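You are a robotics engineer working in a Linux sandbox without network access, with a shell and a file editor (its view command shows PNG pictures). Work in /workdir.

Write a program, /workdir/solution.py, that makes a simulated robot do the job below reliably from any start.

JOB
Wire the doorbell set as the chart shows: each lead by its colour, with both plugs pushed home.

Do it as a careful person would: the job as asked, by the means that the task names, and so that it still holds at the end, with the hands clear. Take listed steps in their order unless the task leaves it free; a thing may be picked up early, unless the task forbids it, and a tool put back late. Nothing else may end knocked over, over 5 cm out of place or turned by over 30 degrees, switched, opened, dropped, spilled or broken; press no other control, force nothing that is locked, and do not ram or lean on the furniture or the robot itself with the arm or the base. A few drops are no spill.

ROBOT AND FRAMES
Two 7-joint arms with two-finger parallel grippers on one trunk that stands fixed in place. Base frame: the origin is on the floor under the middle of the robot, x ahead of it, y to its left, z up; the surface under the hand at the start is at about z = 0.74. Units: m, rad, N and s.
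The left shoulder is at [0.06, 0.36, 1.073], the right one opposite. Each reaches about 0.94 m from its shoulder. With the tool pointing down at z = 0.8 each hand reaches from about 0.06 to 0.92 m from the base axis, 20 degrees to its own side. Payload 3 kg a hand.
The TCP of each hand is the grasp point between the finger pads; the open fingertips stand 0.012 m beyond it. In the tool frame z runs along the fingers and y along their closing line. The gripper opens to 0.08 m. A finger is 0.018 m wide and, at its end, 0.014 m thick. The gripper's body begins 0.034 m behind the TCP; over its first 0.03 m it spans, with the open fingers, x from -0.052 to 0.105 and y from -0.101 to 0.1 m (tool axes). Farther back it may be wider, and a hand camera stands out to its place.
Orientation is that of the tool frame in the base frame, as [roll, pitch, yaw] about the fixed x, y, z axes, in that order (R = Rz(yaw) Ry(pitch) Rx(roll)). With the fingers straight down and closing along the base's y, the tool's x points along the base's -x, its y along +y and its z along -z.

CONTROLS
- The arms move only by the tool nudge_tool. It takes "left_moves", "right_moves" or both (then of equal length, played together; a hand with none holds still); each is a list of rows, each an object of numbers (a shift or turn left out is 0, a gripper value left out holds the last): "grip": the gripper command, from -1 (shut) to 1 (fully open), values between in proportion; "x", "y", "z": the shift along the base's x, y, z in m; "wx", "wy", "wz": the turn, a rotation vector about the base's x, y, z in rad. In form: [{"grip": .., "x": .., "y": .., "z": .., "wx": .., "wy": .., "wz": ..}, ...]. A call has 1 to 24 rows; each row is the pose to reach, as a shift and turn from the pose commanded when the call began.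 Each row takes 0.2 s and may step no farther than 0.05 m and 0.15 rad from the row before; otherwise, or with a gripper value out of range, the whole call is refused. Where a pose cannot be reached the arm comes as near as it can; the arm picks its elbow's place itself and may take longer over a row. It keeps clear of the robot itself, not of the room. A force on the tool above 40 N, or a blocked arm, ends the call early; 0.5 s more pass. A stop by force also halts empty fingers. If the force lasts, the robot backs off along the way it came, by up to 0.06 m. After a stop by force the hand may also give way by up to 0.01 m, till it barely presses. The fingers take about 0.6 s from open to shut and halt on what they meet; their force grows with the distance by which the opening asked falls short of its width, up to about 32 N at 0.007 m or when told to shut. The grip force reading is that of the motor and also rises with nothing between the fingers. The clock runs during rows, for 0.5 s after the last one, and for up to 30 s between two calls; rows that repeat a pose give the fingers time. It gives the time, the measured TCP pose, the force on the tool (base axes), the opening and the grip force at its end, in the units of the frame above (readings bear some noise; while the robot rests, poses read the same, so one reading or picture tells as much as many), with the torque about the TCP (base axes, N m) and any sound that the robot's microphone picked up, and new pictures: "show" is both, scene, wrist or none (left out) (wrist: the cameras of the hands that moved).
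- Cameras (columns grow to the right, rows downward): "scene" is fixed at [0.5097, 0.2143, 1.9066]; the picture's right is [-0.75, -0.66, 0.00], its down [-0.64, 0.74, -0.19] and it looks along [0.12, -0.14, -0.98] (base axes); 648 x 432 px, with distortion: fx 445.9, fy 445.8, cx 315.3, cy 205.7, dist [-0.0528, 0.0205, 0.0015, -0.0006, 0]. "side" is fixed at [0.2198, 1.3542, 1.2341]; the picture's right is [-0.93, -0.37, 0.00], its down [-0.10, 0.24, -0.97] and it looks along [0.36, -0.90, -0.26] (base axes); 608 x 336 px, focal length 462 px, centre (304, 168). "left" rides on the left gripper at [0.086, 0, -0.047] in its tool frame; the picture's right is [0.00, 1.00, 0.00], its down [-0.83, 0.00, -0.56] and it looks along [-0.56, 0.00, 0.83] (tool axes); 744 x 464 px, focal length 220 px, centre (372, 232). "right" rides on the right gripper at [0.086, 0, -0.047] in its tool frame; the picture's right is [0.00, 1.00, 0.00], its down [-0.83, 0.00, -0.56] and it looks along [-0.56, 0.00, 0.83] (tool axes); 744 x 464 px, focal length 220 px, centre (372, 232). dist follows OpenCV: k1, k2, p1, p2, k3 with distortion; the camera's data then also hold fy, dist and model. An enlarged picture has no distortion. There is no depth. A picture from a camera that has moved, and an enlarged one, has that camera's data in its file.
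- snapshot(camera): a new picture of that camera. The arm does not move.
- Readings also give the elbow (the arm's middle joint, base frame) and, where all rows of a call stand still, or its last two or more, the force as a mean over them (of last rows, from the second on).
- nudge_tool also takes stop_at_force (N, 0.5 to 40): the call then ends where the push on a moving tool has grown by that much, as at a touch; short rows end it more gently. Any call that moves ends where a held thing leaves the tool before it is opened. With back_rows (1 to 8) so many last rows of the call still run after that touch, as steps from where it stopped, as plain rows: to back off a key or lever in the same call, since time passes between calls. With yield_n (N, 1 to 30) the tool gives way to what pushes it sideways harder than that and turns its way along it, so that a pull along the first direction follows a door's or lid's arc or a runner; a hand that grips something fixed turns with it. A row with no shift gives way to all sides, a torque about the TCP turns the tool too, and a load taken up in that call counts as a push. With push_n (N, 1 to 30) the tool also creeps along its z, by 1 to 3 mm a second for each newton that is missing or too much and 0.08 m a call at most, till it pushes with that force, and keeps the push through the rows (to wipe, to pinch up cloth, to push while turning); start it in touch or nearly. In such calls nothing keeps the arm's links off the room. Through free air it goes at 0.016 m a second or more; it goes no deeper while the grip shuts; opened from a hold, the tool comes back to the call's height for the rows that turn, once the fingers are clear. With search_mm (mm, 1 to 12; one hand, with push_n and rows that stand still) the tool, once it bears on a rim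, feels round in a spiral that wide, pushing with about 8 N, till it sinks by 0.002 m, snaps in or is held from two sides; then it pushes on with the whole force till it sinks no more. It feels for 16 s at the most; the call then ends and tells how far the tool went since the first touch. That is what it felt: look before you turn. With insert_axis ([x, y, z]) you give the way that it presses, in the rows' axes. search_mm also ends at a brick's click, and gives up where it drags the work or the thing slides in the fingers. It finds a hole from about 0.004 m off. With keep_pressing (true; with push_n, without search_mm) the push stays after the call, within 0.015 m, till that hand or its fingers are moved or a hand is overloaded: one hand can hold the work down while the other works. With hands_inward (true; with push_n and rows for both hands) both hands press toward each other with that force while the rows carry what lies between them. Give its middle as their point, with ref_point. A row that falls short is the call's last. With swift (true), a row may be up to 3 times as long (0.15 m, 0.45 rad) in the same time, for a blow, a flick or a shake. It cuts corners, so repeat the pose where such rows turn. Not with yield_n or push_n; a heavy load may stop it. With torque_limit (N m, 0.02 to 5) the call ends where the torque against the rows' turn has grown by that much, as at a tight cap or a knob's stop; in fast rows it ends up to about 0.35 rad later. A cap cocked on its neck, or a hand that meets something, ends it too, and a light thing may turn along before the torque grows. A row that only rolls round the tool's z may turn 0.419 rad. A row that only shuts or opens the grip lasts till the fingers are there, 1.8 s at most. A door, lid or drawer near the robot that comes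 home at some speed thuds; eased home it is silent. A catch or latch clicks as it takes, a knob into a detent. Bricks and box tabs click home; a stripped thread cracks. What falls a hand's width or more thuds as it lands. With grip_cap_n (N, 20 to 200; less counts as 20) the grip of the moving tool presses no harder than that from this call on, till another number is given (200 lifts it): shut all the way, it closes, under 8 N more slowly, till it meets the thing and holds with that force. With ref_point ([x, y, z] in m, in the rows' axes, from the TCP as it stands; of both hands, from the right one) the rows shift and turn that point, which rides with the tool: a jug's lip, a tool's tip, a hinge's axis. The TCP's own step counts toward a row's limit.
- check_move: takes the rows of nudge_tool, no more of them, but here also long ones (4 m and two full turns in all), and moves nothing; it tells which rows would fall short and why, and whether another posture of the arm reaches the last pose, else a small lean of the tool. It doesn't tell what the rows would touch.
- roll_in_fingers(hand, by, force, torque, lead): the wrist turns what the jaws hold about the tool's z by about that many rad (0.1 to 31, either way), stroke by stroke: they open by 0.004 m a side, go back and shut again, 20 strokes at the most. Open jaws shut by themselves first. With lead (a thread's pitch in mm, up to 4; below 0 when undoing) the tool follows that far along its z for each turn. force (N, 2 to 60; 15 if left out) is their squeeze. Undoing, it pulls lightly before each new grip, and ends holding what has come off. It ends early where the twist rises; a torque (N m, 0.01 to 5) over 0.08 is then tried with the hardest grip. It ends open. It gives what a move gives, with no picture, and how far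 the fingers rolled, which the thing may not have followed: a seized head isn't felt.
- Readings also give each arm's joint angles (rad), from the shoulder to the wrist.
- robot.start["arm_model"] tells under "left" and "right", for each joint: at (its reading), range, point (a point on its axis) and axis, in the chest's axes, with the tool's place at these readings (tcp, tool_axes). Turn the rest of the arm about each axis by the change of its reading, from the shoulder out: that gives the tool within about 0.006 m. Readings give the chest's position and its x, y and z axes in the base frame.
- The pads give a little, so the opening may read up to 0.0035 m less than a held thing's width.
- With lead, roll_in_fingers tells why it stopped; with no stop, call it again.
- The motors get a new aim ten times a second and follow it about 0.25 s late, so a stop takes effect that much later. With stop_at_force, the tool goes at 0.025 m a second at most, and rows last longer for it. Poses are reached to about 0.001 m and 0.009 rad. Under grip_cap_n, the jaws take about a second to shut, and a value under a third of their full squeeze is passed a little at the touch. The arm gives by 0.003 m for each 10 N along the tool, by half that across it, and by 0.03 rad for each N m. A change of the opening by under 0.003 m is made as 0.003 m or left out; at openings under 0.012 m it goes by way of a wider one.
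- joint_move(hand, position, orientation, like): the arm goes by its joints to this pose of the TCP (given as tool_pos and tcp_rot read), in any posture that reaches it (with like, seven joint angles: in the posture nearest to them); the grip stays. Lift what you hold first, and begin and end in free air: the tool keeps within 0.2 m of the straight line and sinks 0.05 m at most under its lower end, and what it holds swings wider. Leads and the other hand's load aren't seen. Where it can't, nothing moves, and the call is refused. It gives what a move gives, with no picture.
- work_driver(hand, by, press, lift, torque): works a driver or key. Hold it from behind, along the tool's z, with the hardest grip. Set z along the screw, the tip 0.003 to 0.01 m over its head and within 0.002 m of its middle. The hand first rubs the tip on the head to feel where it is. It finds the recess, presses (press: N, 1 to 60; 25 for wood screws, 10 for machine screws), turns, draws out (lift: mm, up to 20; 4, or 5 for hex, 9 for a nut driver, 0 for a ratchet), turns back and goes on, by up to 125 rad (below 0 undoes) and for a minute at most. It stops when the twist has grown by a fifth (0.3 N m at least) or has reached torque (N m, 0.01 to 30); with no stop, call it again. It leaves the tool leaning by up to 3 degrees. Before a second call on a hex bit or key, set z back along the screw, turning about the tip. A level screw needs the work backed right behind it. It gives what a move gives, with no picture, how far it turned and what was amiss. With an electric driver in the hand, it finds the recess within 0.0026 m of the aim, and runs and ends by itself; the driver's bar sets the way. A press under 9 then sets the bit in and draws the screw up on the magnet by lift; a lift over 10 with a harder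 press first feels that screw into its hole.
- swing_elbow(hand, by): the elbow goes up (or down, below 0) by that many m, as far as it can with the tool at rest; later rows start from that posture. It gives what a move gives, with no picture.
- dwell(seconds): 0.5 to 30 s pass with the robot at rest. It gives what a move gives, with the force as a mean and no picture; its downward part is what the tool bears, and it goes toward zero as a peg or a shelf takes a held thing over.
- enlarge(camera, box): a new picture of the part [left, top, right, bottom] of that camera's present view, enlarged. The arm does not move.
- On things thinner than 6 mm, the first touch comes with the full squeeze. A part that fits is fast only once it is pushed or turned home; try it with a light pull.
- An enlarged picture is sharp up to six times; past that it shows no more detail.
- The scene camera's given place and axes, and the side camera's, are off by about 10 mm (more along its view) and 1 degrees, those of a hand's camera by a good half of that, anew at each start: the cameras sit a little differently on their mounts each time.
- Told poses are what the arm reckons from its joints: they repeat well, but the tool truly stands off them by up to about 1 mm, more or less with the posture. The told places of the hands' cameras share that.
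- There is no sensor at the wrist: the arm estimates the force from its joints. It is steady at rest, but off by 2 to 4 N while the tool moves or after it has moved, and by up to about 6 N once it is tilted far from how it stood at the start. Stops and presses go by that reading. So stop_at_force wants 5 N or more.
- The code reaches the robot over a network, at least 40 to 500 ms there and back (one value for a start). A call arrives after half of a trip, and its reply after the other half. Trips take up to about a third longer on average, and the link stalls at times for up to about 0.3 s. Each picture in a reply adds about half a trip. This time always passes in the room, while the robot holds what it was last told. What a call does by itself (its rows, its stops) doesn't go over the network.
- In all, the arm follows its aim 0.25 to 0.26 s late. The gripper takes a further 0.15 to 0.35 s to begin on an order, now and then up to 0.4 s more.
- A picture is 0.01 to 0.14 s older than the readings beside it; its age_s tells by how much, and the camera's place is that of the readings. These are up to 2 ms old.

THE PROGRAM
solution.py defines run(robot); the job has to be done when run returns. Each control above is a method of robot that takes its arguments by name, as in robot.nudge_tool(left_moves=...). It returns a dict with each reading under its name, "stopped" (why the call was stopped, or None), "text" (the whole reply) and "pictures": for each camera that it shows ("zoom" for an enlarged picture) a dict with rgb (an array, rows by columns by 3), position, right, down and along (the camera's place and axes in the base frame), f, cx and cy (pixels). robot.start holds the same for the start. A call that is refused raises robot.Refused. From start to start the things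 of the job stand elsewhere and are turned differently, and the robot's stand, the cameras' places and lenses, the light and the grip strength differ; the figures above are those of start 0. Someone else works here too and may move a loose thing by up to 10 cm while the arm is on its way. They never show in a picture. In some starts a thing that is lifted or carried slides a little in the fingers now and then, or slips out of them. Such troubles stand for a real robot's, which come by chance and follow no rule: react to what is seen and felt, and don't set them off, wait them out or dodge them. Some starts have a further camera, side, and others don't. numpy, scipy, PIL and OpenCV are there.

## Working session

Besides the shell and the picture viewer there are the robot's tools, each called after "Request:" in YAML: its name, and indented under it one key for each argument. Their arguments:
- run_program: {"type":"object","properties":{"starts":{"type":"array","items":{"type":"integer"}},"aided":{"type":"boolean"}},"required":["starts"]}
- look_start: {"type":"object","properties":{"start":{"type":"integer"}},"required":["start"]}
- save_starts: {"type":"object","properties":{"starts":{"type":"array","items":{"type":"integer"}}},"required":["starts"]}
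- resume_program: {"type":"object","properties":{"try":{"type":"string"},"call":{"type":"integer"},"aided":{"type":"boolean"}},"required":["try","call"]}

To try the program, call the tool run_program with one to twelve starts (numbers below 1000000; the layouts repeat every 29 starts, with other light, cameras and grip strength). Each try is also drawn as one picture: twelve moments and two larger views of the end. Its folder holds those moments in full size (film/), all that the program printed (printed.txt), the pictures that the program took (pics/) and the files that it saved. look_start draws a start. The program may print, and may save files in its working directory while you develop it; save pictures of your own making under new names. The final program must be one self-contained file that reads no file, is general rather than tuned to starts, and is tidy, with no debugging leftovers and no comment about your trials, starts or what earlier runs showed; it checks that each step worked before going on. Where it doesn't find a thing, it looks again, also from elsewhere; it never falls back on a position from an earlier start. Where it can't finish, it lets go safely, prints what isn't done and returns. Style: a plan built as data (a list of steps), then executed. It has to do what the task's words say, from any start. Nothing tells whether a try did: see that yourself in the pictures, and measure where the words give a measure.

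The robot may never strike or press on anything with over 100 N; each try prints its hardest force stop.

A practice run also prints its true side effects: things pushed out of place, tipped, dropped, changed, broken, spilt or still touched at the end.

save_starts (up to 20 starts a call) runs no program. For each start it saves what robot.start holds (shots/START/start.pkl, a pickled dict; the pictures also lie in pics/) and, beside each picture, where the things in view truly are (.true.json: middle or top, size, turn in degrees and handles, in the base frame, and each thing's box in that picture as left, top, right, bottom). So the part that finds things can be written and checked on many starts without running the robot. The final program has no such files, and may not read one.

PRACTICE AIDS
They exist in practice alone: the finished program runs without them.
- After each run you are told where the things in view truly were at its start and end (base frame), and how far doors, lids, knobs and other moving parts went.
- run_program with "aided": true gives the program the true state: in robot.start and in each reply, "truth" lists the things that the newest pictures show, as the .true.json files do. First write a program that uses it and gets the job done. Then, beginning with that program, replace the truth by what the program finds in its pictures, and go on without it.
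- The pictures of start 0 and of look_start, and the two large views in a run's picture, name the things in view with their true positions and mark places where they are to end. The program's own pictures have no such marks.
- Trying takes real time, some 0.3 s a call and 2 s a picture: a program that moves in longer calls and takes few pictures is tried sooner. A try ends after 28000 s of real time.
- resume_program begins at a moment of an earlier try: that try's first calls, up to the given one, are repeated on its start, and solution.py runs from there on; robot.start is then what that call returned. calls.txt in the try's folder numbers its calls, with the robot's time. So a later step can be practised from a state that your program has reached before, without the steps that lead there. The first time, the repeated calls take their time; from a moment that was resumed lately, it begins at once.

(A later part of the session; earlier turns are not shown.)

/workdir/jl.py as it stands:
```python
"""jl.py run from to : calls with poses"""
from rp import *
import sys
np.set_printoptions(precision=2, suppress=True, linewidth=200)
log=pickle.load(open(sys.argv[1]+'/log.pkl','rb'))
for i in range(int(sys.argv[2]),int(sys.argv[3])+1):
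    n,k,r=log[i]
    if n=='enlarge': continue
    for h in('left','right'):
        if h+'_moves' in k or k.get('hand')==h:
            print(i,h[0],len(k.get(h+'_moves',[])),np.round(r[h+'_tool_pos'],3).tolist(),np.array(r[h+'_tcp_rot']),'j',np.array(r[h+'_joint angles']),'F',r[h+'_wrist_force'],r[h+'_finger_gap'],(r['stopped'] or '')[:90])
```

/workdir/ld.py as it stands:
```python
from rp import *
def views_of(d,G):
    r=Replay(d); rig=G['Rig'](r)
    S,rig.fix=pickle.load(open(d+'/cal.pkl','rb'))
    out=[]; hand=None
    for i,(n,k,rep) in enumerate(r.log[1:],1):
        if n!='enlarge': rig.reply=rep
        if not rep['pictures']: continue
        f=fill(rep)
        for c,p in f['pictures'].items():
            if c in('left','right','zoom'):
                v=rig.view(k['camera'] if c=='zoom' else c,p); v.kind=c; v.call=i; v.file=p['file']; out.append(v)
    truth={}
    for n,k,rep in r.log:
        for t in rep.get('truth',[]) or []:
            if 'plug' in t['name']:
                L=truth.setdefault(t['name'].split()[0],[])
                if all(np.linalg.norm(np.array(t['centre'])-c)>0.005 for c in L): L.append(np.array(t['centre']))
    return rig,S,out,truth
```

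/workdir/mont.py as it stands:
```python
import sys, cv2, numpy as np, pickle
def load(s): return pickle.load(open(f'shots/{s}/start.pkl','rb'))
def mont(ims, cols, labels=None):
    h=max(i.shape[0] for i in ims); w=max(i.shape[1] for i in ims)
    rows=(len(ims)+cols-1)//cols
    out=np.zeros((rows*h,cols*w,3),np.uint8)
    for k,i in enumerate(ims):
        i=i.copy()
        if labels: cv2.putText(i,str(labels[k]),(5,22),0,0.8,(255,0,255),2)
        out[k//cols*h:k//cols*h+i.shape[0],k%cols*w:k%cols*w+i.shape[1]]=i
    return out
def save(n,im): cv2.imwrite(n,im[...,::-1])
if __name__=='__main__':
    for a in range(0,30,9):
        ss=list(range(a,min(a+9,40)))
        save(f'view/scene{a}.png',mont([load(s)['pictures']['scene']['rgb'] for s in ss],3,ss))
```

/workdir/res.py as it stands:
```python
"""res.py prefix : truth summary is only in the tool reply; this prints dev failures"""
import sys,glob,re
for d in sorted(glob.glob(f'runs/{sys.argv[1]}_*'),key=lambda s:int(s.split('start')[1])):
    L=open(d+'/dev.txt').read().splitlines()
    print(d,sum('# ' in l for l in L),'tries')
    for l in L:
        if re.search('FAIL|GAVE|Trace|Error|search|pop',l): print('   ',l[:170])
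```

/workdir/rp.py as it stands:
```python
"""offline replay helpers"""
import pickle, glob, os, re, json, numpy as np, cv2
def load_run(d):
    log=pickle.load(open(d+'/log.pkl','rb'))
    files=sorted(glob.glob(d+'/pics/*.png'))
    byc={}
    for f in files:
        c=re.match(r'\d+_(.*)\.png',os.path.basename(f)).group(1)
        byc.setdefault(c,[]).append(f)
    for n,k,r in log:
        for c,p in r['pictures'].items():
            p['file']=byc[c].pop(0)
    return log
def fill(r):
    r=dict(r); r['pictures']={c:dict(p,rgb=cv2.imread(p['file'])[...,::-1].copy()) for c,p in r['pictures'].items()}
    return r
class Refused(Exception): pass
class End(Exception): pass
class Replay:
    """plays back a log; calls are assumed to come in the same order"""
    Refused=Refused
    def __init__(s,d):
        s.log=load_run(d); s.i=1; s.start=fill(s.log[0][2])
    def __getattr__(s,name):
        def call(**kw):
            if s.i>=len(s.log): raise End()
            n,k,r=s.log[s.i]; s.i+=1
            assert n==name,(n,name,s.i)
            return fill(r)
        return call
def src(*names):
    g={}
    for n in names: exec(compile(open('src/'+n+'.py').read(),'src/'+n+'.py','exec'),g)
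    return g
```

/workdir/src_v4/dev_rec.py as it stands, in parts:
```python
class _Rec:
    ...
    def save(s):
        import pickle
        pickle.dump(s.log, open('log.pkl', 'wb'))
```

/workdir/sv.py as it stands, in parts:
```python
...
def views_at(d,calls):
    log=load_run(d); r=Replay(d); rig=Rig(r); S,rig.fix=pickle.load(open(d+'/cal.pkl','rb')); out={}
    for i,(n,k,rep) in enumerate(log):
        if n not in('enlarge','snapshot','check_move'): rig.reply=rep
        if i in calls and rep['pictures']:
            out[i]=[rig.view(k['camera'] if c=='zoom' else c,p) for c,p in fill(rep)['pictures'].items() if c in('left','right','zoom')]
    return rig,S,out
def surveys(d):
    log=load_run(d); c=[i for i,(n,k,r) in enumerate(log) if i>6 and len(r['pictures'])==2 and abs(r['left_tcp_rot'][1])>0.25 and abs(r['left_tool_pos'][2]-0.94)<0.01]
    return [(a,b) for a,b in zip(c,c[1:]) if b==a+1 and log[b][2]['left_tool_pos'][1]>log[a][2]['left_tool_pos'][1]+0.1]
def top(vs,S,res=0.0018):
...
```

Request:
run_program:
  starts: [29,30,31,32,42,46,49,50,51,52,55,57]
  aided: true

```text
start 29: the program ran to its end; ended at 743 s after 352 calls; force stops 0; side effects: none; picture: runs/013_start29/film.png
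truly, at the start (base frame, m): green lead middle [0.745, -0.171, 0.767]; green plug middle [0.675, -0.05, 0.747], turned 40.0 degrees; green plug middle [0.717, -0.022, 0.747], turned 39.0 degrees; white lead middle [0.639, 0.138, 0.743]; white plug middle [0.568, -0.006, 0.747], turned 154.0 degrees; white plug middle [0.603, 0.003, 0.747], turned 137.0 degrees; blue lead middle [0.775, 0.352, 0.744]; blue plug middle [0.92, 0.557, 0.748], turned -37.0 degrees; blue plug middle [0.748, 0.102, 0.747], turned -173.0 degrees; red lead middle [0.587, -0.32, 0.743]; red plug middle [0.626, -0.172, 0.747], turned 149.0 degrees; red plug middle [0.672, -0.192, 0.747], turned 141.0 degrees
truly, at the end (base frame, m): green lead middle [0.68, 0.154, 0.759]; green plug middle [0.763, -0.002, 0.77], turned -91.0 degrees; green plug middle [0.763, 0.33, 0.77], turned -90.0 degrees; white lead middle [0.633, 0.032, 0.751]; white plug middle [0.763, -0.114, 0.77], turned 97.0 degrees; white plug middle [0.763, 0.19, 0.77], turned -91.0 degrees; blue lead middle [0.634, -0.098, 0.751]; blue plug middle [0.763, 0.054, 0.77], turned -89.0 degrees; blue plug middle [0.763, -0.25, 0.77], turned 88.0 degrees; red lead middle [0.638, -0.225, 0.753]; red plug middle [0.763, -0.058, 0.77], turned -91.0 degrees; red plug middle [0.763, -0.39, 0.77], turned -88.0 degrees
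All leads are wired as the chart shows.

start 30: the program ran to its end; ended at 694 s after 322 calls; force stops 0; side effects: none; picture: runs/013_start30/film.png
truly, at the start (base frame, m): green lead middle [0.61, -0.122, 0.743]; green plug middle [0.666, 0.021, 0.747], turned 142.0 degrees; green plug middle [0.709, -0.005, 0.747], turned -21.0 degrees; white lead middle [0.562, 0.325, 0.743]; white plug middle [0.521, 0.176, 0.747], turned 168.0 degrees; white plug middle [0.567, 0.174, 0.747], turned 173.0 degrees; blue lead middle [0.624, 0.349, 0.744]; blue plug middle [0.682, 0.207, 0.747], turned 34.0 degrees; blue plug middle [0.721, 0.231, 0.747], turned 36.0 degrees; red lead middle [0.607, -0.287, 0.743]; red plug middle [0.674, -0.149, 0.747], turned 138.0 degrees; red plug middle [0.715, -0.178, 0.747], turned 131.0 degrees
truly, at the end (base frame, m): green lead middle [0.638, 0.215, 0.752]; green plug middle [0.763, 0.38, 0.77], turned 91.0 degrees; green plug middle [0.763, 0.048, 0.769], turned 14.0 degrees; white lead middle [0.632, 0.078, 0.751]; white plug middle [0.763, -0.064, 0.77], turned -90.0 degrees; white plug middle [0.763, 0.24, 0.77], turned 80.0 degrees; blue lead middle [0.633, -0.049, 0.751]; blue plug middle [0.763, -0.2, 0.77], turned 91.0 degrees; blue plug middle [0.763, 0.104, 0.77], turned -89.0 degrees; red lead middle [0.637, -0.175, 0.753]; red plug middle [0.763, -0.008, 0.77], turned -92.0 degrees; red plug middle [0.763, -0.34, 0.77], turned 90.0 degrees
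All leads are wired as the chart shows.

start 31: the program ran to its end; ended at 830 s after 334 calls; force stops 0; side effects: none; picture: runs/013_start31/film.png
truly, at the start (base frame, m): green lead middle [0.479, -0.172, 0.743]; green plug middle [0.464, -0.02, 0.747], turned 170.0 degrees; green plug middle [0.513, -0.023, 0.747], turned 6.0 degrees; white lead middle [0.497, 0.262, 0.743]; white plug middle [0.481, 0.109, 0.747], turned 176.0 degrees; white plug middle [0.531, 0.112, 0.747], turned 22.0 degrees; blue lead middle [0.587, 0.304, 0.743]; blue plug middle [0.598, 0.151, 0.747], turned -176.0 degrees; blue plug middle [0.646, 0.162, 0.747], turned 30.0 degrees; red lead middle [0.65, -0.183, 0.743]; red plug middle [0.642, -0.03, 0.747], turned 166.0 degrees; red plug middle [0.692, -0.036, 0.747], turned 159.0 degrees
truly, at the end (base frame, m): green lead middle [0.588, 0.216, 0.751]; green plug middle [0.712, 0.38, 0.769], turned 21.0 degrees; green plug middle [0.713, 0.048, 0.77], turned -82.0 degrees; white lead middle [0.581, 0.09, 0.751]; white plug middle [0.713, -0.064, 0.77], turned -92.0 degrees; white plug middle [0.713, 0.24, 0.77], turned -87.0 degrees; blue lead middle [0.583, -0.045, 0.751]; blue plug middle [0.713, -0.2, 0.77], turned 91.0 degrees; blue plug middle [0.713, 0.104, 0.77], turned -87.0 degrees; red lead middle [0.587, -0.175, 0.754]; red plug middle [0.713, -0.008, 0.77], turned -89.0 degrees; red plug middle [0.713, -0.34, 0.77], turned -79.0 degrees
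All leads are wired as the chart shows.

start 32: the program ran to its end; ended at 742 s after 325 calls; force stops 0; side effects: none; picture: runs/013_start32/film.png
truly, at the start (base frame, m): green lead middle [0.401, -0.48, 0.739]; green plug middle [0.469, -0.343, 0.748], turned -35.0 degrees; green plug middle [0.509, -0.372, 0.748], turned -35.0 degrees; white lead middle [0.45, -0.004, 0.743]; white plug middle [0.511, -0.145, 0.747], turned -154.0 degrees; white plug middle [0.553, -0.118, 0.747], turned -154.0 degrees; blue lead middle [0.619, 0.185, 0.743]; blue plug middle [0.583, 0.035, 0.747], turned 167.0 degrees; blue plug middle [0.633, 0.032, 0.747], turned 12.0 degrees; red lead middle [0.607, -0.372, 0.743]; red plug middle [0.566, -0.224, 0.747], turned 179.0 degrees; red plug middle [0.616, -0.219, 0.747], turned 171.0 degrees
truly, at the end (base frame, m): green lead middle [0.585, 0.065, 0.764]; green plug middle [0.663, -0.102, 0.77], turned -91.0 degrees; green plug middle [0.663, 0.23, 0.77], turned 87.0 degrees; white lead middle [0.533, -0.061, 0.752]; white plug middle [0.663, -0.214, 0.77], turned 90.0 degrees; white plug middle [0.663, 0.09, 0.77], turned -102.0 degrees; blue lead middle [0.533, -0.196, 0.75]; blue plug middle [0.663, -0.35, 0.77], turned 91.0 degrees; blue plug middle [0.663, -0.046, 0.77], turned -122.0 degrees; red lead middle [0.538, -0.326, 0.753]; red plug middle [0.663, -0.158, 0.77], turned -94.0 degrees; red plug middle [0.663, -0.49, 0.77], turned -7.0 degrees
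All leads are wired as the chart shows.

start 42: the program ran to its end; ended at 745 s after 343 calls; force stops 0; side effects: none; picture: runs/013_start42/film.png
truly, at the start (base frame, m): green lead middle [0.491, -0.291, 0.725]; green plug middle [0.511, -0.142, 0.747], turned -23.0 degrees; green plug middle [0.558, -0.161, 0.747], turned -25.0 degrees; white lead middle [0.581, 0.179, 0.743]; white plug middle [0.523, 0.037, 0.747], turned 160.0 degrees; white plug middle [0.571, 0.026, 0.747], turned 7.0 degrees; blue lead middle [0.685, 0.23, 0.743]; blue plug middle [0.671, 0.077, 0.747], turned 175.0 degrees; blue plug middle [0.721, 0.08, 0.747], turned 20.0 degrees; red lead middle [0.714, -0.251, 0.743]; red plug middle [0.64, -0.124, 0.747], turned -155.0 degrees; red plug middle [0.683, -0.097, 0.747], turned -156.0 degrees
truly, at the end (base frame, m): green lead middle [0.686, 0.111, 0.765]; green plug middle [0.763, -0.052, 0.77], turned 108.0 degrees; green plug middle [0.763, 0.28, 0.77], turned -122.0 degrees; white lead middle [0.631, -0.011, 0.751]; white plug middle [0.763, -0.164, 0.77], turned 107.0 degrees; white plug middle [0.763, 0.14, 0.77], turned -149.0 degrees; blue lead middle [0.633, -0.145, 0.75]; blue plug middle [0.763, -0.3, 0.77], turned 127.0 degrees; blue plug middle [0.763, 0.004, 0.77], turned -130.0 degrees; red lead middle [0.638, -0.269, 0.753]; red plug middle [0.763, -0.108, 0.77], turned -106.0 degrees; red plug middle [0.763, -0.44, 0.77], turned -17.0 degrees
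All leads are wired as the chart shows.

start 46: the program ran to its end; ended at 1043 s after 467 calls; force stops 0; side effects: none; picture: runs/013_start46/film.png
truly, at the start (base frame, m): green lead middle [0.467, -0.244, 0.701]; green plug middle [0.517, -0.111, 0.748], turned -31.0 degrees; green plug middle [0.556, -0.144, 0.747], turned -40.0 degrees; white lead middle [0.576, 0.207, 0.743]; white plug middle [0.54, 0.057, 0.747], turned 169.0 degrees; white plug middle [0.59, 0.054, 0.747], turned 152.0 degrees; blue lead middle [0.64, 0.299, 0.743]; blue plug middle [0.624, 0.146, 0.747], turned 171.0 degrees; blue plug middle [0.674, 0.149, 0.747], turned 22.0 degrees; red lead middle [0.648, -0.186, 0.743]; red plug middle [0.67, -0.034, 0.747], turned 155.0 degrees; red plug middle [0.718, -0.049, 0.747], turned 148.0 degrees
truly, at the end (base frame, m): green lead middle [0.688, 0.208, 0.772]; green plug middle [0.763, 0.048, 0.77], turned -154.0 degrees; green plug middle [0.763, 0.38, 0.77], turned -92.0 degrees; white lead middle [0.636, 0.082, 0.761]; white plug middle [0.763, -0.064, 0.77], turned 100.0 degrees; white plug middle [0.763, 0.24, 0.77], turned -89.0 degrees; blue lead middle [0.633, -0.045, 0.75]; blue plug middle [0.763, -0.2, 0.77], turned 98.0 degrees; blue plug middle [0.763, 0.104, 0.77], turned 92.0 degrees; red lead middle [0.638, -0.175, 0.752]; red plug middle [0.763, -0.008, 0.77], turned -95.0 degrees; red plug middle [0.763, -0.34, 0.77], turned 49.0 degrees
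All leads are wired as the chart shows.

start 49: the program ran to its end; ended at 991 s after 413 calls; force stops 0; side effects: none; picture: runs/013_start49/film.png
truly, at the start (base frame, m): green lead middle [0.61, -0.155, 0.743]; green plug middle [0.54, -0.017, 0.747], turned -169.0 degrees; green plug middle [0.589, -0.004, 0.747], turned 44.0 degrees; white lead middle [0.766, 0.124, 0.768]; white plug middle [0.65, 0.035, 0.747], turned 137.0 degrees; white plug middle [0.69, 0.005, 0.747], turned 136.0 degrees; blue lead middle [0.598, 0.288, 0.743]; blue plug middle [0.672, 0.153, 0.747], turned -152.0 degrees; blue plug middle [0.711, 0.184, 0.747], turned 54.0 degrees; red lead middle [0.693, -0.307, 0.743]; red plug middle [0.679, -0.152, 0.747], turned 178.0 degrees; red plug middle [0.723, -0.162, 0.747], turned 10.0 degrees
truly, at the end (base frame, m): green lead middle [0.678, 0.211, 0.762]; green plug middle [0.763, 0.38, 0.77], turned 91.0 degrees; green plug middle [0.763, 0.048, 0.77], turned -89.0 degrees; white lead middle [0.633, 0.1, 0.753]; white plug middle [0.763, -0.064, 0.77], turned 90.0 degrees; white plug middle [0.763, 0.24, 0.77], turned 90.0 degrees; blue lead middle [0.632, -0.047, 0.75]; blue plug middle [0.763, -0.2, 0.77], turned 98.0 degrees; blue plug middle [0.763, 0.104, 0.77], turned -84.0 degrees; red lead middle [0.638, -0.175, 0.753]; red plug middle [0.763, -0.008, 0.77], turned -94.0 degrees; red plug middle [0.763, -0.34, 0.77], turned 81.0 degrees
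All leads are wired as the chart shows.

start 50: the program ran to its end; ended at 972 s after 408 calls; force stops 0; side effects: none; picture: runs/013_start50/film.png
truly, at the start (base frame, m): green lead middle [0.544, -0.285, 0.744]; green plug middle [0.54, -0.123, 0.747], turned 0.0 degrees; green plug middle [0.571, -0.147, 0.747], turned 8.0 degrees; white lead middle [0.538, 0.281, 0.744]; white plug middle [0.54, 0.13, 0.747], turned 12.0 degrees; white plug middle [0.6, 0.136, 0.747], turned -168.0 degrees; blue lead middle [0.551, 0.14, 0.743]; blue plug middle [0.581, -0.011, 0.747], turned 129.0 degrees; blue plug middle [0.627, 0.008, 0.747], turned -164.0 degrees; red lead middle [0.616, -0.224, 0.744]; red plug middle [0.633, -0.079, 0.747], turned 159.0 degrees; red plug middle [0.686, -0.08, 0.747], turned 153.0 degrees
truly, at the end (base frame, m): green lead middle [0.638, 0.162, 0.752]; green plug middle [0.763, 0.33, 0.77], turned 110.0 degrees; green plug middle [0.763, -0.002, 0.77], turned 99.0 degrees; white lead middle [0.64, 0.03, 0.753]; white plug middle [0.763, -0.114, 0.77], turned -90.0 degrees; white plug middle [0.763, 0.19, 0.77], turned -73.0 degrees; blue lead middle [0.632, -0.097, 0.749]; blue plug middle [0.762, -0.25, 0.769], turned 175.0 degrees; blue plug middle [0.763, 0.054, 0.769], turned -167.0 degrees; red lead middle [0.638, -0.225, 0.753]; red plug middle [0.763, -0.058, 0.77], turned 89.0 degrees; red plug middle [0.763, -0.39, 0.77], turned -89.0 degrees
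All leads are wired as the chart shows.

start 51: the program ran to its end; ended at 1184 s after 500 calls; force stops 0; side effects: none; picture: runs/013_start51/film.png
truly, at the start (base frame, m): green lead middle [0.559, -0.234, 0.743]; green plug middle [0.519, -0.086, 0.747], turned 179.0 degrees; green plug middle [0.568, -0.081, 0.747], turned 15.0 degrees; white lead middle [0.636, 0.237, 0.743]; white plug middle [0.547, 0.112, 0.747], turned 147.0 degrees; white plug middle [0.592, 0.09, 0.747], turned -7.0 degrees; blue lead middle [0.741, 0.172, 0.743]; blue plug middle [0.703, 0.023, 0.747], turned 166.0 degrees; blue plug middle [0.753, 0.019, 0.747], turned 12.0 degrees; red lead middle [0.667, -0.288, 0.743]; red plug middle [0.667, -0.135, 0.747], turned 164.0 degrees; red plug middle [0.717, -0.143, 0.747], turned 156.0 degrees
truly, at the end (base frame, m): green lead middle [0.677, 0.114, 0.758]; green plug middle [0.763, 0.28, 0.77], turned -95.0 degrees; green plug middle [0.763, -0.052, 0.77], turned 35.0 degrees; white lead middle [0.632, -0.011, 0.751]; white plug middle [0.763, -0.164, 0.77], turned 104.0 degrees; white plug middle [0.763, 0.14, 0.77], turned 93.0 degrees; blue lead middle [0.634, -0.146, 0.75]; blue plug middle [0.763, -0.3, 0.77], turned -95.0 degrees; blue plug middle [0.763, 0.004, 0.77], turned -119.0 degrees; red lead middle [0.648, -0.276, 0.763]; red plug middle [0.763, -0.44, 0.77], turned -67.0 degrees; red plug middle [0.763, -0.108, 0.77], turned -58.0 degrees
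All leads are wired as the chart shows.

start 52: the program ran to its end; ended at 1260 s after 568 calls; force stops 0; side effects: bell white lead a on the floor; bell white lead b on the floor; picture: runs/013_start52/film.png
truly, at the start (base frame, m): green lead middle [0.632, -0.259, 0.743]; green plug middle [0.604, -0.129, 0.747], turned -156.0 degrees; green plug middle [0.647, -0.104, 0.747], turned 37.0 degrees; white lead middle [0.435, -0.009, 0.719]; white plug middle [0.461, -0.158, 0.747], turned -157.0 degrees; white plug middle [0.509, -0.132, 0.747], turned -150.0 degrees; blue lead middle [0.7, 0.176, 0.743]; blue plug middle [0.659, 0.039, 0.747], turned 148.0 degrees; blue plug middle [0.705, 0.018, 0.747], turned -10.0 degrees; red lead middle [0.691, -0.41, 0.743]; red plug middle [0.656, -0.262, 0.747], turned 178.0 degrees; red plug middle [0.705, -0.257, 0.747], turned 174.0 degrees
truly, at the end (base frame, m): green lead middle [0.592, 0.077, 0.752]; green plug middle [0.713, 0.23, 0.77], turned -109.0 degrees; green plug middle [0.713, -0.102, 0.77], turned -97.0 degrees; white lead middle [0.46, -0.276, 0.003]; white plug middle [0.443, -0.113, 0.007], turned -152.0 degrees; white plug middle [0.319, -0.193, 0.007], turned 49.0 degrees; blue lead middle [0.584, -0.207, 0.75]; blue plug middle [0.713, -0.35, 0.77], turned 92.0 degrees; blue plug middle [0.713, -0.046, 0.77], turned 81.0 degrees; red lead middle [0.589, -0.325, 0.753]; red plug middle [0.713, -0.158, 0.77], turned -116.0 degrees; red plug middle [0.713, -0.49, 0.77], turned 90.0 degrees
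Not done: the white lead is not plugged in.

start 55: the program ran to its end; ended at 920 s after 396 calls; force stops 0; side effects: none; picture: runs/013_start55/film.png
truly, at the start (base frame, m): green lead middle [0.624, -0.271, 0.743]; green plug middle [0.668, -0.124, 0.747], turned 147.0 degrees; green plug middle [0.713, -0.146, 0.747], turned -17.0 degrees; white lead middle [0.485, 0.123, 0.719]; white plug middle [0.513, -0.025, 0.747], turned -155.0 degrees; white plug middle [0.56, 0.001, 0.747], turned -150.0 degrees; blue lead middle [0.616, 0.173, 0.743]; blue plug middle [0.625, 0.019, 0.747], turned -177.0 degrees; blue plug middle [0.674, 0.03, 0.747], turned 29.0 degrees; red lead middle [0.697, -0.445, 0.743]; red plug middle [0.695, -0.292, 0.747], turned 164.0 degrees; red plug middle [0.744, -0.299, 0.747], turned 157.0 degrees
truly, at the end (base frame, m): green lead middle [0.638, 0.063, 0.753]; green plug middle [0.763, 0.23, 0.77], turned 84.0 degrees; green plug middle [0.763, -0.102, 0.77], turned -81.0 degrees; white lead middle [0.632, -0.067, 0.753]; white plug middle [0.763, 0.09, 0.77], turned -92.0 degrees; white plug middle [0.763, -0.214, 0.77], turned -70.0 degrees; blue lead middle [0.632, -0.198, 0.751]; blue plug middle [0.763, -0.35, 0.77], turned -105.0 degrees; blue plug middle [0.763, -0.046, 0.77], turned -91.0 degrees; red lead middle [0.637, -0.324, 0.754]; red plug middle [0.763, -0.158, 0.77], turned -84.0 degrees; red plug middle [0.763, -0.49, 0.77], turned -73.0 degrees
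All leads are wired as the chart shows.

start 57: the program ran to its end; ended at 977 s after 445 calls; force stops 0; side effects: none; picture: runs/013_start57/film.png
truly, at the start (base frame, m): green lead middle [0.469, -0.309, 0.743]; green plug middle [0.485, -0.157, 0.747], turned -9.0 degrees; green plug middle [0.533, -0.17, 0.747], turned -9.0 degrees; white lead middle [0.482, 0.046, 0.743]; white plug middle [0.543, -0.095, 0.747], turned -153.0 degrees; white plug middle [0.585, -0.068, 0.747], turned -153.0 degrees; blue lead middle [0.609, 0.192, 0.743]; blue plug middle [0.619, 0.039, 0.747], turned -177.0 degrees; blue plug middle [0.668, 0.05, 0.747], turned 28.0 degrees; red lead middle [0.693, -0.248, 0.743]; red plug middle [0.642, -0.111, 0.747], turned -162.0 degrees; red plug middle [0.687, -0.091, 0.747], turned -165.0 degrees
truly, at the end (base frame, m): green lead middle [0.628, 0.11, 0.76]; green plug middle [0.713, 0.28, 0.77], turned -97.0 degrees; green plug middle [0.713, -0.052, 0.77], turned 92.0 degrees; white lead middle [0.582, -0.007, 0.75]; white plug middle [0.713, -0.164, 0.77], turned -101.0 degrees; white plug middle [0.713, 0.14, 0.77], turned -92.0 degrees; blue lead middle [0.582, -0.147, 0.75]; blue plug middle [0.713, -0.3, 0.77], turned -74.0 degrees; blue plug middle [0.713, 0.004, 0.77], turned -108.0 degrees; red lead middle [0.596, -0.285, 0.761]; red plug middle [0.713, -0.44, 0.77], turned -90.0 degrees; red plug middle [0.713, -0.108, 0.77], turned -90.0 degrees
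All leads are wired as the chart shows.
```

```bash
cd /workdir; python res.py 013 | cut -c1-130 | grep -v "carried" | head -70; grep -E '# |FAIL|cable |down|lies' runs/013_start52/dev.txt | head -32 | cut -c1-170; cat t30.py
```

```text
runs/013_start29 24 tries
runs/013_start30 22 tries
runs/013_start31 23 tries
runs/013_start32 23 tries
runs/013_start42 24 tries
runs/013_start46 30 tries
runs/013_start49 27 tries
runs/013_start50 28 tries
    [150] FAIL the fingers met something on their way down
runs/013_start51 34 tries
    [143] search [] [ -3.181  -1.113   0.051   1.117 -10.471] [-6.8, -2.5, -1.1] None
    [143] FAIL the plug did not snap in
    [167] FAIL the white plug lies otherwise than it seemed
    [330] search [] [ -3.681  -0.353   0.651  14.139 -66.996] [-6.1, 5.5, -10.7] None
    [330] FAIL the plug did not snap in
    [396] FAIL no hand can get at the red plug
    [406] FAIL the lead is not squarely between the fingers
runs/013_start52 49 tries
    [78] FAIL the white cable does not show where it was
    [86] FAIL the white cable does not show where it was
    [94] FAIL the white cable does not show where it was
    [102] FAIL the white cable does not show where it was
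    [111] FAIL the white cable does not show where it was
    [119] FAIL the white cable does not show where it was
    [123] GAVE UP lay_out ['white']
    [166] FAIL the white cable does not show where it was
    [175] FAIL the white cable does not show where it was
    [184] FAIL the white cable does not show where it was
    [192] FAIL the white cable does not show where it was
    [201] FAIL the white cable does not show where it was
    [210] FAIL the white cable does not show where it was
    [214] GAVE UP lay_out ['white']
    [266] FAIL the white cable does not show where it was
    [274] FAIL the white cable does not show where it was
    [286] FAIL the lead is not squarely between the fingers
    [295] FAIL the white cable does not show where it was
    [304] FAIL the white cable does not show where it was
    [312] FAIL the white cable does not show where it was
    [315] GAVE UP lay_out ['white']
    [315] FAIL no hand can get at the white plug
    [317] FAIL no hand can get at the white plug
    [319] FAIL no hand can get at the white plug
    [321] FAIL no hand can get at the white plug
    [323] FAIL no hand can get at the white plug
    [325] FAIL no hand can get at the white plug
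    [327] GAVE UP wire ['white']
    [453] FAIL no hand can get at the white plug
    [455] FAIL no hand can get at the white plug
    [457] FAIL no hand can get at the white plug
    [459] FAIL no hand can get at the white plug
    [461] FAIL no hand can get at the white plug
    [463] FAIL no hand can get at the white plug
    [511] FAIL no hand can get at the white plug
    [513] FAIL no hand can get at the white plug
    [515] FAIL no hand can get at the white plug
    [517] FAIL no hand can get at the white plug
    [519] FAIL no hand can get at the white plug
    [521] FAIL no hand can get at the white plug
    [567] GAVE UP secure [{'blue': (5, 1), 'green': (4, 7), 'red': (3, 0), 'white': (2, 6)}]
runs/013_start55 27 tries
runs/013_start57 30 tries
    [62] FAIL the lead is not squarely between the fingers
    [75] FAIL the red cable does not show where it was
    [106] FAIL the lead is not squarely between the fingers
[16] # haul green t=40 [ 0.628 -0.37   1.55 ] 6.3 right cable 0.0 [ 0.001 -0.001] -1.0 [ 0.587 -0.064 -1.5  ] [0.568 0.2  ]
[21] cable 1.0 -0.001 0.0 -0.0
[24] down True 0.0009 [-0.6, -0.7, 2.1]
[37] lies green 1 [0.43  0.56    inf 0.067]
[37] # haul green t=92 [ 0.568  0.201 -1.651] 1.8 left cable 0.0 [-0.001  0.002] 2.1 [ 0.673  0.339 -0.8  ] [0.489 0.529]
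[42] cable 0.89 -0.001 -0.002 -0.0
[45] down True 0.001 [0.7, -0.4, 1.5]
[55] lies green 2 [0.062 0.171   inf 0.064]
[55] # haul red t=133 [ 0.697 -0.527  1.621] 1.9 right cable 0.35 [0.001 0.005] 4.4 [ 0.598 -0.481  1.05 ] [ 0.466 -0.711]
[60] cable 0.88 -0.001 -0.002 -0.0
[63] down True 0.001 [-1.1, 1.1, 1.3]
[73] lies red 1 [0.039 0.013 0.741 0.054]
[73] # haul white t=172 [ 0.44   0.13  -1.482] 0.7 left cable 0.0 [ 0.005 -0.   ] -0.1 [ 0.593  0.119 -1.2  ] [0.497 0.366]
[78] cable 0.16 -0.003 -0.002 -0.0
[78] FAIL the white cable does not show where it was
[81] # haul white t=190 [ 0.43   0.11  -1.394] 1.0 left cable 0.0 [0.019 0.007] 6.1 [ 0.593  0.119 -1.05 ] [0.461 0.349]
[86] cable 0.16 -0.003 -0.002 -0.0
[86] FAIL the white cable does not show where it was
[89] # haul white t=208 [ 0.437  0.11  -1.436] 4.4 left cable 0.0 [-0.019  0.006] 6.1 [ 0.593  0.119 -1.2  ] [0.497 0.366]
[94] cable 0.16 -0.003 -0.002 -0.0
[94] FAIL the white cable does not show where it was
[97] # haul white t=226 [ 0.425  0.112 -1.376] 9.1 right cable 0.0 [-0.012  0.017] 2.9 [ 0.664 -0.397 -1.2  ] [ 0.568 -0.15 ]
[102] cable 0.16 0.003 -0.002 -0.0
[102] FAIL the white cable does not show where it was
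[106] # haul white t=249 [ 0.44   0.13  -1.478] 2.1 left cable 0.0 [-0.033  0.003] -0.1 [ 0.593  0.119 -1.2  ] [0.497 0.366]
[111] cable 0.16 -0.003 -0.002 -0.0
[111] FAIL the white cable does not show where it was
[114] # haul white t=266 [ 0.43   0.112 -1.386] 11.9 right cable 0.0 [-0.013  0.013] 3.0 [ 0.617 -0.364 -1.5  ] [ 0.598 -0.1  ]
[119] cable 0.16 0.003 -0.002 -0.0
[119] FAIL the white cable does not show where it was
[123] # fetch blue t=288 [ 0.659  0.038 -2.001] 7.1 right ends 0.15 [0 0] 1.6 [ 0.588 -0.328  0.5  ] [0.568 0.219]
[130] down False 0.0012 [0.9, -0.2, 2.7]
"""t30.py NNN regex [starts]: before/after crops of the acts whose dev line matches"""
from sv import *
import glob,re
ims=[];labs=[]
for d in sorted(glob.glob(f'runs/{sys.argv[1]}_*'),key=lambda s:int(s.split('start')[1])):
    if len(sys.argv)>3 and d.split('start')[1] not in sys.argv[3].split(','): continue
    log=load_run(d); sv=surveys(d); L=open(d+'/dev.txt').read().splitlines()
    for l in L:
        if '# ' in l and re.search(sys.argv[2],l):
            c=int(l[1:l.index(']')]); bef=[p for p in sv if p[1]<=c][-1]; aft=[p for p in sv if p[1]>c]
            if not aft: continue
            aft=aft[0]; rig,S,out=views_at(d,[*bef,*aft]); X=S[:,0].mean();Y=S[:,1].mean()
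            held=[(r[h+'_tool_pos'],r[h+'_tcp_rot']) for n,k,r in log[c:aft[0]] if n=='nudge_tool' for h in SIDES if r[h+'_finger_gap']>0.001 and r[h+'_gripper_force']>5]
            nums=[float(x) for x in re.findall(r'-?\d+\.\d*',l[l.index('[',2):])[:2]]
            yc=np.mean([nums[1]]+[p[0][1] for p in held[-1:]]); res=0.002; pair=[]
            for p in (bef,aft):
                vs=out[p[0]]+out[p[1]]; P=grid(np.arange(X+0.05,X-0.33,-res),np.arange(yc+0.38,yc-0.38,-res),0.745)
                a=np.array([v.sample(v.rgb,P) for v in vs]); dist=np.array([np.abs(P[...,1]-v.origin[1]) for v in vs])
                im=np.take_along_axis(a,np.argmin(dist,0)[None,...,None],0)[0].astype('u1').copy()
                px=lambda q:(int((yc+0.38-q[1])/res),int((X+0.05-q[0])/res))
                if held:
                    if p==bef: cv2.arrowedLine(im,px(held[0][0]),px(held[-1][0]),(255,0,255),1)
                    else: cv2.circle(im,px(held[-1][0]),4,(255,0,255),1)
                pair.append(im[:190,:380])
            ims.append(np.hstack([pair[0],np.zeros((190,3,3),'u1'),pair[1],np.full((190,8,3),255,'u1')])); labs.append(f'{d.split("start")[1]}:{c}')
print(len(ims)); save('view/a.png',mont(ims[:20],2,labs[:20]))
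if len(ims)>20: save('view/b.png',mont(ims[20:40],2,labs[20:40]))
```

```bash
cd /workdir && cat > t37.py <<'E'
"""t37.py run_start calls... : raw zoom/wide pictures of these calls"""
from sv import *
d='runs/'+sys.argv[1].replace('_','_start'); calls=list(map(int,sys.argv[2:]))
rig,S,out=views_at(d,calls)
ims=[];labs=[]
for c in calls:
    for v in out.get(c,[]): ims.append(cv2.resize(v.rgb.astype('u1'),None,fx=0.6,fy=0.6,interpolation=cv2.INTER_AREA)); labs.append(c)
save('view/b.png',mont(ims,4,labs))
E
python sv.py 013_52:0:20 013_52:70:75 013_52:260:330; python - <<'E'
import cv2
im=cv2.imread('/workdir/view/a.png'); print(im.shape); 
h=250; import numpy as np
tiles=[im[r*h:(r+1)*h,c*800:(c+1)*800] for r in range(im.shape[0]//h) for c in range(2)]
sel=[tiles[i] for i in (0,1,2,4,5,6)]
cv2.imwrite('/workdir/view/a.png',np.vstack([np.hstack(sel[i:i+2]) for i in (0,2,4)]))
E
python t37.py 013_52 76 78 281 283; grep -E '^\[(27[5-9]|28[0-9])\]' runs/013_start52/dev.txt | cut -c1-200; grep -h "table" runs/013_*/dev.txt | cut -c1-60; grep -c swing runs/013_*/dev.txt | tr '\n' ' '
```

```text
(2000, 1600, 3)
[277] # fetch white t=640 [0.44  0.327 1.571] 3.8 left cable 0.0 [0. 0.] 0.0 [ 0.588  0.324 -0.5  ] [ 0.568 -0.181]
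[282] cable 0.58 0.0 -0.002 -0.0
[285] down True 0.001 [0.2, 0.0, 1.4]
[286] shut 0.0025 0.0 20.3 [-0.2, 0.8, 1.4]
[286] FAIL the lead is not squarely between the fingers
[16] table [-0.288 -0.7    0.216  0.704]
[18] table [-0.292 -0.7    0.216  0.704]
[13] table [-0.284 -0.7    0.216  0.7  ]
[15] table [-0.288 -0.708  0.216  0.696]
[14] table [-0.288 -0.696  0.216  0.7  ]
[18] table [-0.288 -0.7    0.216  0.7  ]
[18] table [-0.288 -0.7    0.216  0.704]
[15] table [-0.288 -0.7    0.216  0.696]
[17] table [-0.288 -0.696  0.216  0.7  ]
[16] table [-0.292 -0.7    0.216  0.7  ]
[15] table [-0.288 -0.7    0.216  0.7  ]
[13] table [-0.288 -0.7    0.216  0.696]
runs/013_start29/dev.txt:4 runs/013_start30/dev.txt:12 runs/013_start31/dev.txt:4 runs/013_start32/dev.txt:1 runs/013_start42/dev.txt:2 runs/013_start46/dev.txt:16 runs/013_start49/dev.txt:9 runs/013_start50/dev.txt:6 runs/013_start51/dev.txt:7 runs/013_start52/dev.txt:1 runs/013_start55/dev.txt:3 runs/013_start57/dev.txt:3 
```

View /workdir/view/a.png

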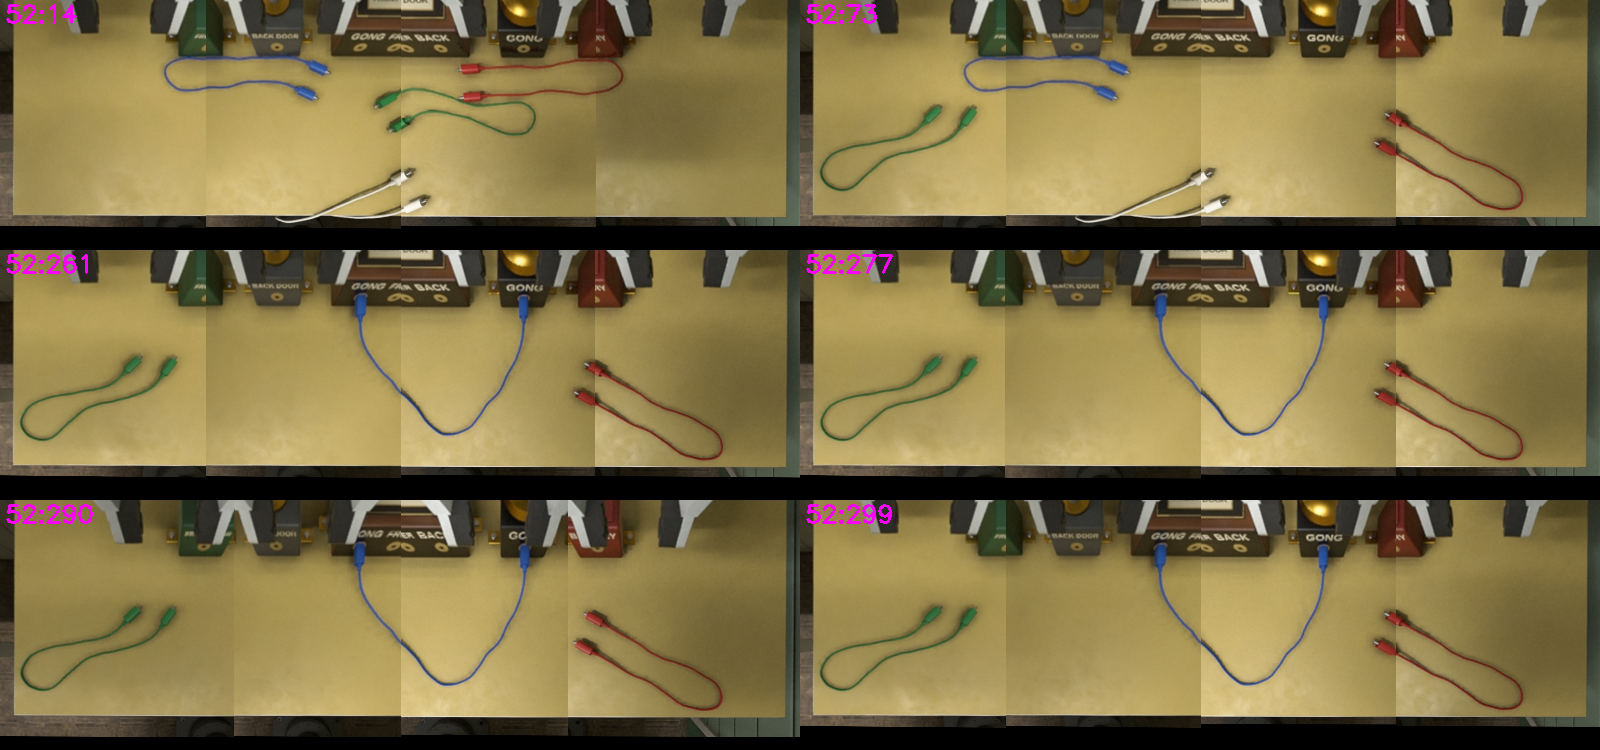

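View /workdir/view/b.png

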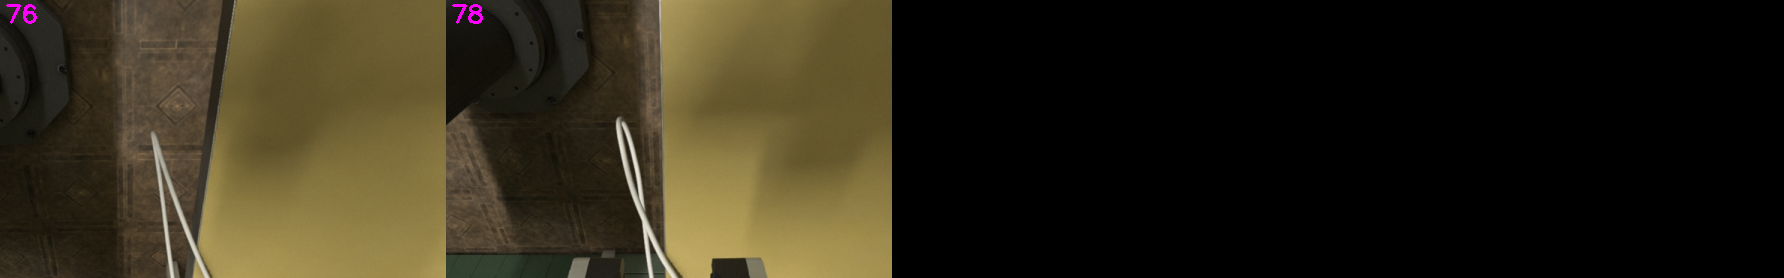

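```bash
cd /workdir && grep -E '# ' runs/013_start52/dev.txt | sed -n '10,20p' | cut -c1-150; python - <<'E'
import pickle
log=pickle.load(open('/workdir/runs/013_start52/log.pkl','rb'))
for i,(n,k,r) in enumerate(log):
    for l in r.get('text','').splitlines():
        if l.startswith('heard') and 'snap' not in l: print(i,l)
    w=[t['centre'] for t in r.get('truth') or [] if t['name']=='white plug']
    if 110<i<262 and w and len(r['pictures'])==2: print(i,w)
E
python t30.py 013 'fetch'
```

```text
[123] # fetch blue t=288 [ 0.659  0.038 -2.001] 7.1 right ends 0.15 [0 0] 1.6 [ 0.588 -0.328  0.5  ] [0.568 0.219]
[143] # haul blue t=344 [ 0.57  -0.025 -3.061] 0.9 left cable 0.0 [-0.001 -0.01 ] 7.9 [ 0.593 -0.101 -1.2  ] [0.497 0.146]
[161] # fetch white t=385 [ 0.44  -0.062 -1.571] 4.9 right cable 0.0 [0. 0.] 3.1 [ 0.618 -0.126 -0.5  ] [ 0.598 -0.631]
[170] # fetch white t=406 [ 0.44  -0.027  1.571] 4.9 right cable 0.0 [0. 0.] 0.0 [ 0.618 -0.126 -0.5  ] [ 0.598 -0.631]
[179] # fetch white t=427 [ 0.44   0.415 -1.571] 5.4 left cable 0.0 [0. 0.] 0.0 [ 0.588  0.424 -0.5  ] [ 0.568 -0.081]
[187] # fetch white t=444 [ 0.44   0.02  -1.571] 4.9 right cable 0.0 [0. 0.] 3.1 [ 0.588 -0.026 -0.5  ] [ 0.568 -0.531]
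[196] # fetch white t=465 [ 0.44   0.149 -1.571] 5.3 right cable 0.0 [0. 0.] 3.1 [ 0.618 -0.126 -0.5  ] [ 0.598 -0.631]
[205] # fetch white t=487 [ 0.44  -0.125 -1.571] 4.7 right cable 0.0 [0. 0.] 3.1 [ 0.618 -0.126 -0.5  ] [ 0.598 -0.631]
[214] # blue 5 t=507 [ 0.616 -0.095 -1.544] 1.0 left sides [-0.005  0.   ] 0 0.25 None
[231] # blue 1 t=543 [ 0.534 -0.106 -1.497] 5.4 left sides [0 0] 0 0.2 [ 0.598 -0.206 -1.097]
[246] # blue 1 t=574 [ 0.598 -0.206 -1.137] -2.4 right sides [-0.005  0.   ] 0 0.33 None
113 [[0.461, -0.158, 0.747], [0.509, -0.132, 0.747]]
114 [[0.461, -0.158, 0.747], [0.509, -0.132, 0.747]]
122 [[0.461, -0.158, 0.747], [0.509, -0.132, 0.747]]
123 [[0.461, -0.158, 0.747], [0.509, -0.132, 0.747]]
135 heard: thud, thud
142 [[0.443, -0.113, 0.007], [0.319, -0.193, 0.007]]
143 [[0.443, -0.113, 0.007], [0.319, -0.193, 0.007]]
160 [[0.443, -0.113, 0.007], [0.319, -0.193, 0.007]]
161 [[0.443, -0.113, 0.007], [0.319, -0.193, 0.007]]
169 [[0.443, -0.113, 0.007], [0.319, -0.193, 0.007]]
170 [[0.443, -0.113, 0.007], [0.319, -0.193, 0.007]]
178 [[0.443, -0.113, 0.007], [0.319, -0.193, 0.007]]
179 [[0.443, -0.113, 0.007], [0.319, -0.193, 0.007]]
186 [[0.443, -0.113, 0.007], [0.319, -0.193, 0.007]]
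187 [[0.443, -0.113, 0.007], [0.319, -0.193, 0.007]]
195 [[0.443, -0.113, 0.007], [0.319, -0.193, 0.007]]
196 [[0.443, -0.113, 0.007], [0.319, -0.193, 0.007]]
204 [[0.443, -0.113, 0.007], [0.319, -0.193, 0.007]]
205 [[0.443, -0.113, 0.007], [0.319, -0.193, 0.007]]
213 [[0.443, -0.113, 0.007], [0.319, -0.193, 0.007]]
214 [[0.443, -0.113, 0.007], [0.319, -0.193, 0.007]]
230 [[0.443, -0.113, 0.007], [0.319, -0.193, 0.007]]
231 [[0.443, -0.113, 0.007], [0.319, -0.193, 0.007]]
245 [[0.443, -0.113, 0.007], [0.319, -0.193, 0.007]]
246 [[0.443, -0.113, 0.007], [0.319, -0.193, 0.007]]
260 [[0.443, -0.113, 0.007], [0.319, -0.193, 0.007]]
261 [[0.443, -0.113, 0.007], [0.319, -0.193, 0.007]]Traceback (most recent call last):
  File "/workdir/t30.py", line 10, in <module>
    c=int(l[1:l.index(']')]); bef=[p for p in sv if p[1]<=c][-1]; aft=[p for p in sv if p[1]>c]
                                  ~~~~~~~~~~~~~~~~~~~~~~~~~~^^^^
IndexError: list index out of range
```

View /workdir/view/a.png

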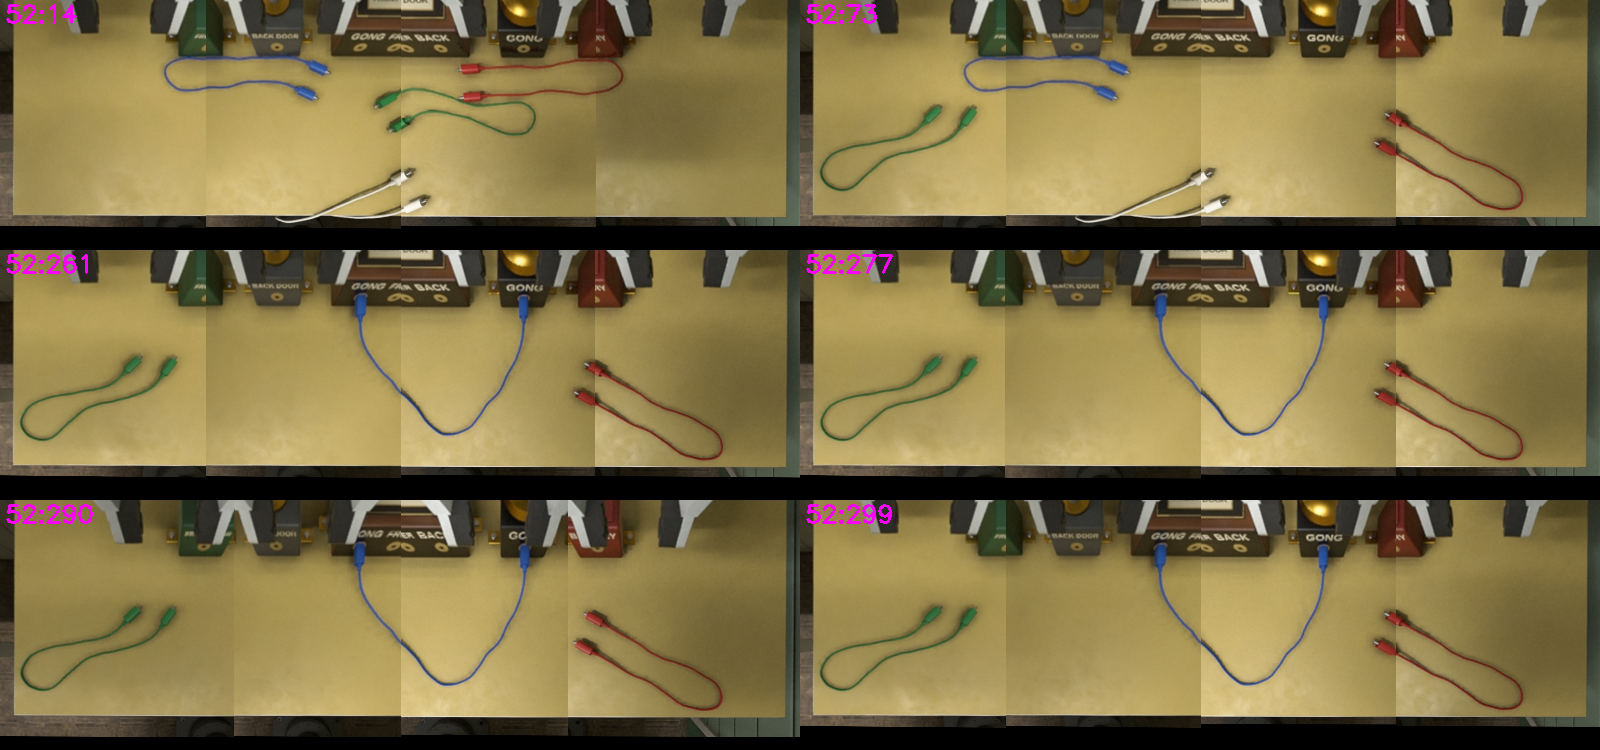

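```bash
cd /workdir && sed -i 's/if b==a+1 and log/if b<=a+6 and log/' sv.py && python jl.py runs/013_start52 131 140 | cut -c1-150; python t30.py 013 'fetch (blue|green|red)|fetch white t=[0-2]?[0-9]?[0-9] '
```

```text
131 r 1 [0.657, 0.039, 0.764] [3.13 0.15 2.71] j [ 0.53  0.92  0.09  1.5  -0.32  0.66  1.26] F [-2.4, -1.7, 4.8] 0.0288 
132 r 22 [0.647, 0.106, 1.18] [-3.13  0.14  2.71] j [ 0.68  0.9   0.11  0.42 -0.23  1.77  1.13] F [-0.6, -0.9, 0.1] 0.0288 
133 r 22 [0.646, 0.106, 1.182] [-3.13  0.14  2.71] j [ 0.68  0.88  0.11  0.45 -0.23  1.76  1.13] F [0.9, 0.1, 1.8] 0.0288 
134 r 6 [0.634, 0.011, 1.183] [-3.13  0.15 -3.04] j [ 0.48  0.32  0.14  1.39 -0.13  1.31  0.53] F [1.1, 0.4, 0.3] 0.0288 
135 r 22 [0.587, -0.316, 1.312] [ 3.14  0.14 -1.06] j [ 0.08  0.01 -0.05  1.42  0.13  1.77 -2.02] F [-0.4, -1.0, 1.6] 0.0288 
136 r 22 [0.577, -0.042, 1.038] [ 3.14  0.14 -1.07] j [ 0.33  0.21  0.2   1.89  0.12  1.05 -1.61] F [-2.0, 0.8, 2.2] 0.0288 
137 r 22 [0.568, 0.218, 0.776] [ 3.14  0.14 -1.07] j [ 0.71  1.1   0.18  1.13 -0.03  0.88 -1.27] F [-0.8, 0.4, 0.9] 0.0288 
138 r 5 [0.568, 0.218, 0.764] [ 3.14  0.15 -1.07] j [ 0.7   1.12  0.18  1.13 -0.03  0.85 -1.27] F [-1.7, 0.4, 2.3] 0.0288 stopped in row 5 (right hand
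139 r 1 [0.568, 0.218, 0.764] [ 3.14  0.15 -1.07] j [ 0.7   1.12  0.18  1.13 -0.03  0.85 -1.27] F [-1.2, 0.9, 1.7] 0.0499 
140 r 7 [0.569, 0.219, 0.88] [ 3.14  0.15 -1.07] j [ 0.68  0.92  0.21  1.2  -0.03  0.99 -1.25] F [-1.2, 0.5, 1.1] 0.0499 
13
```

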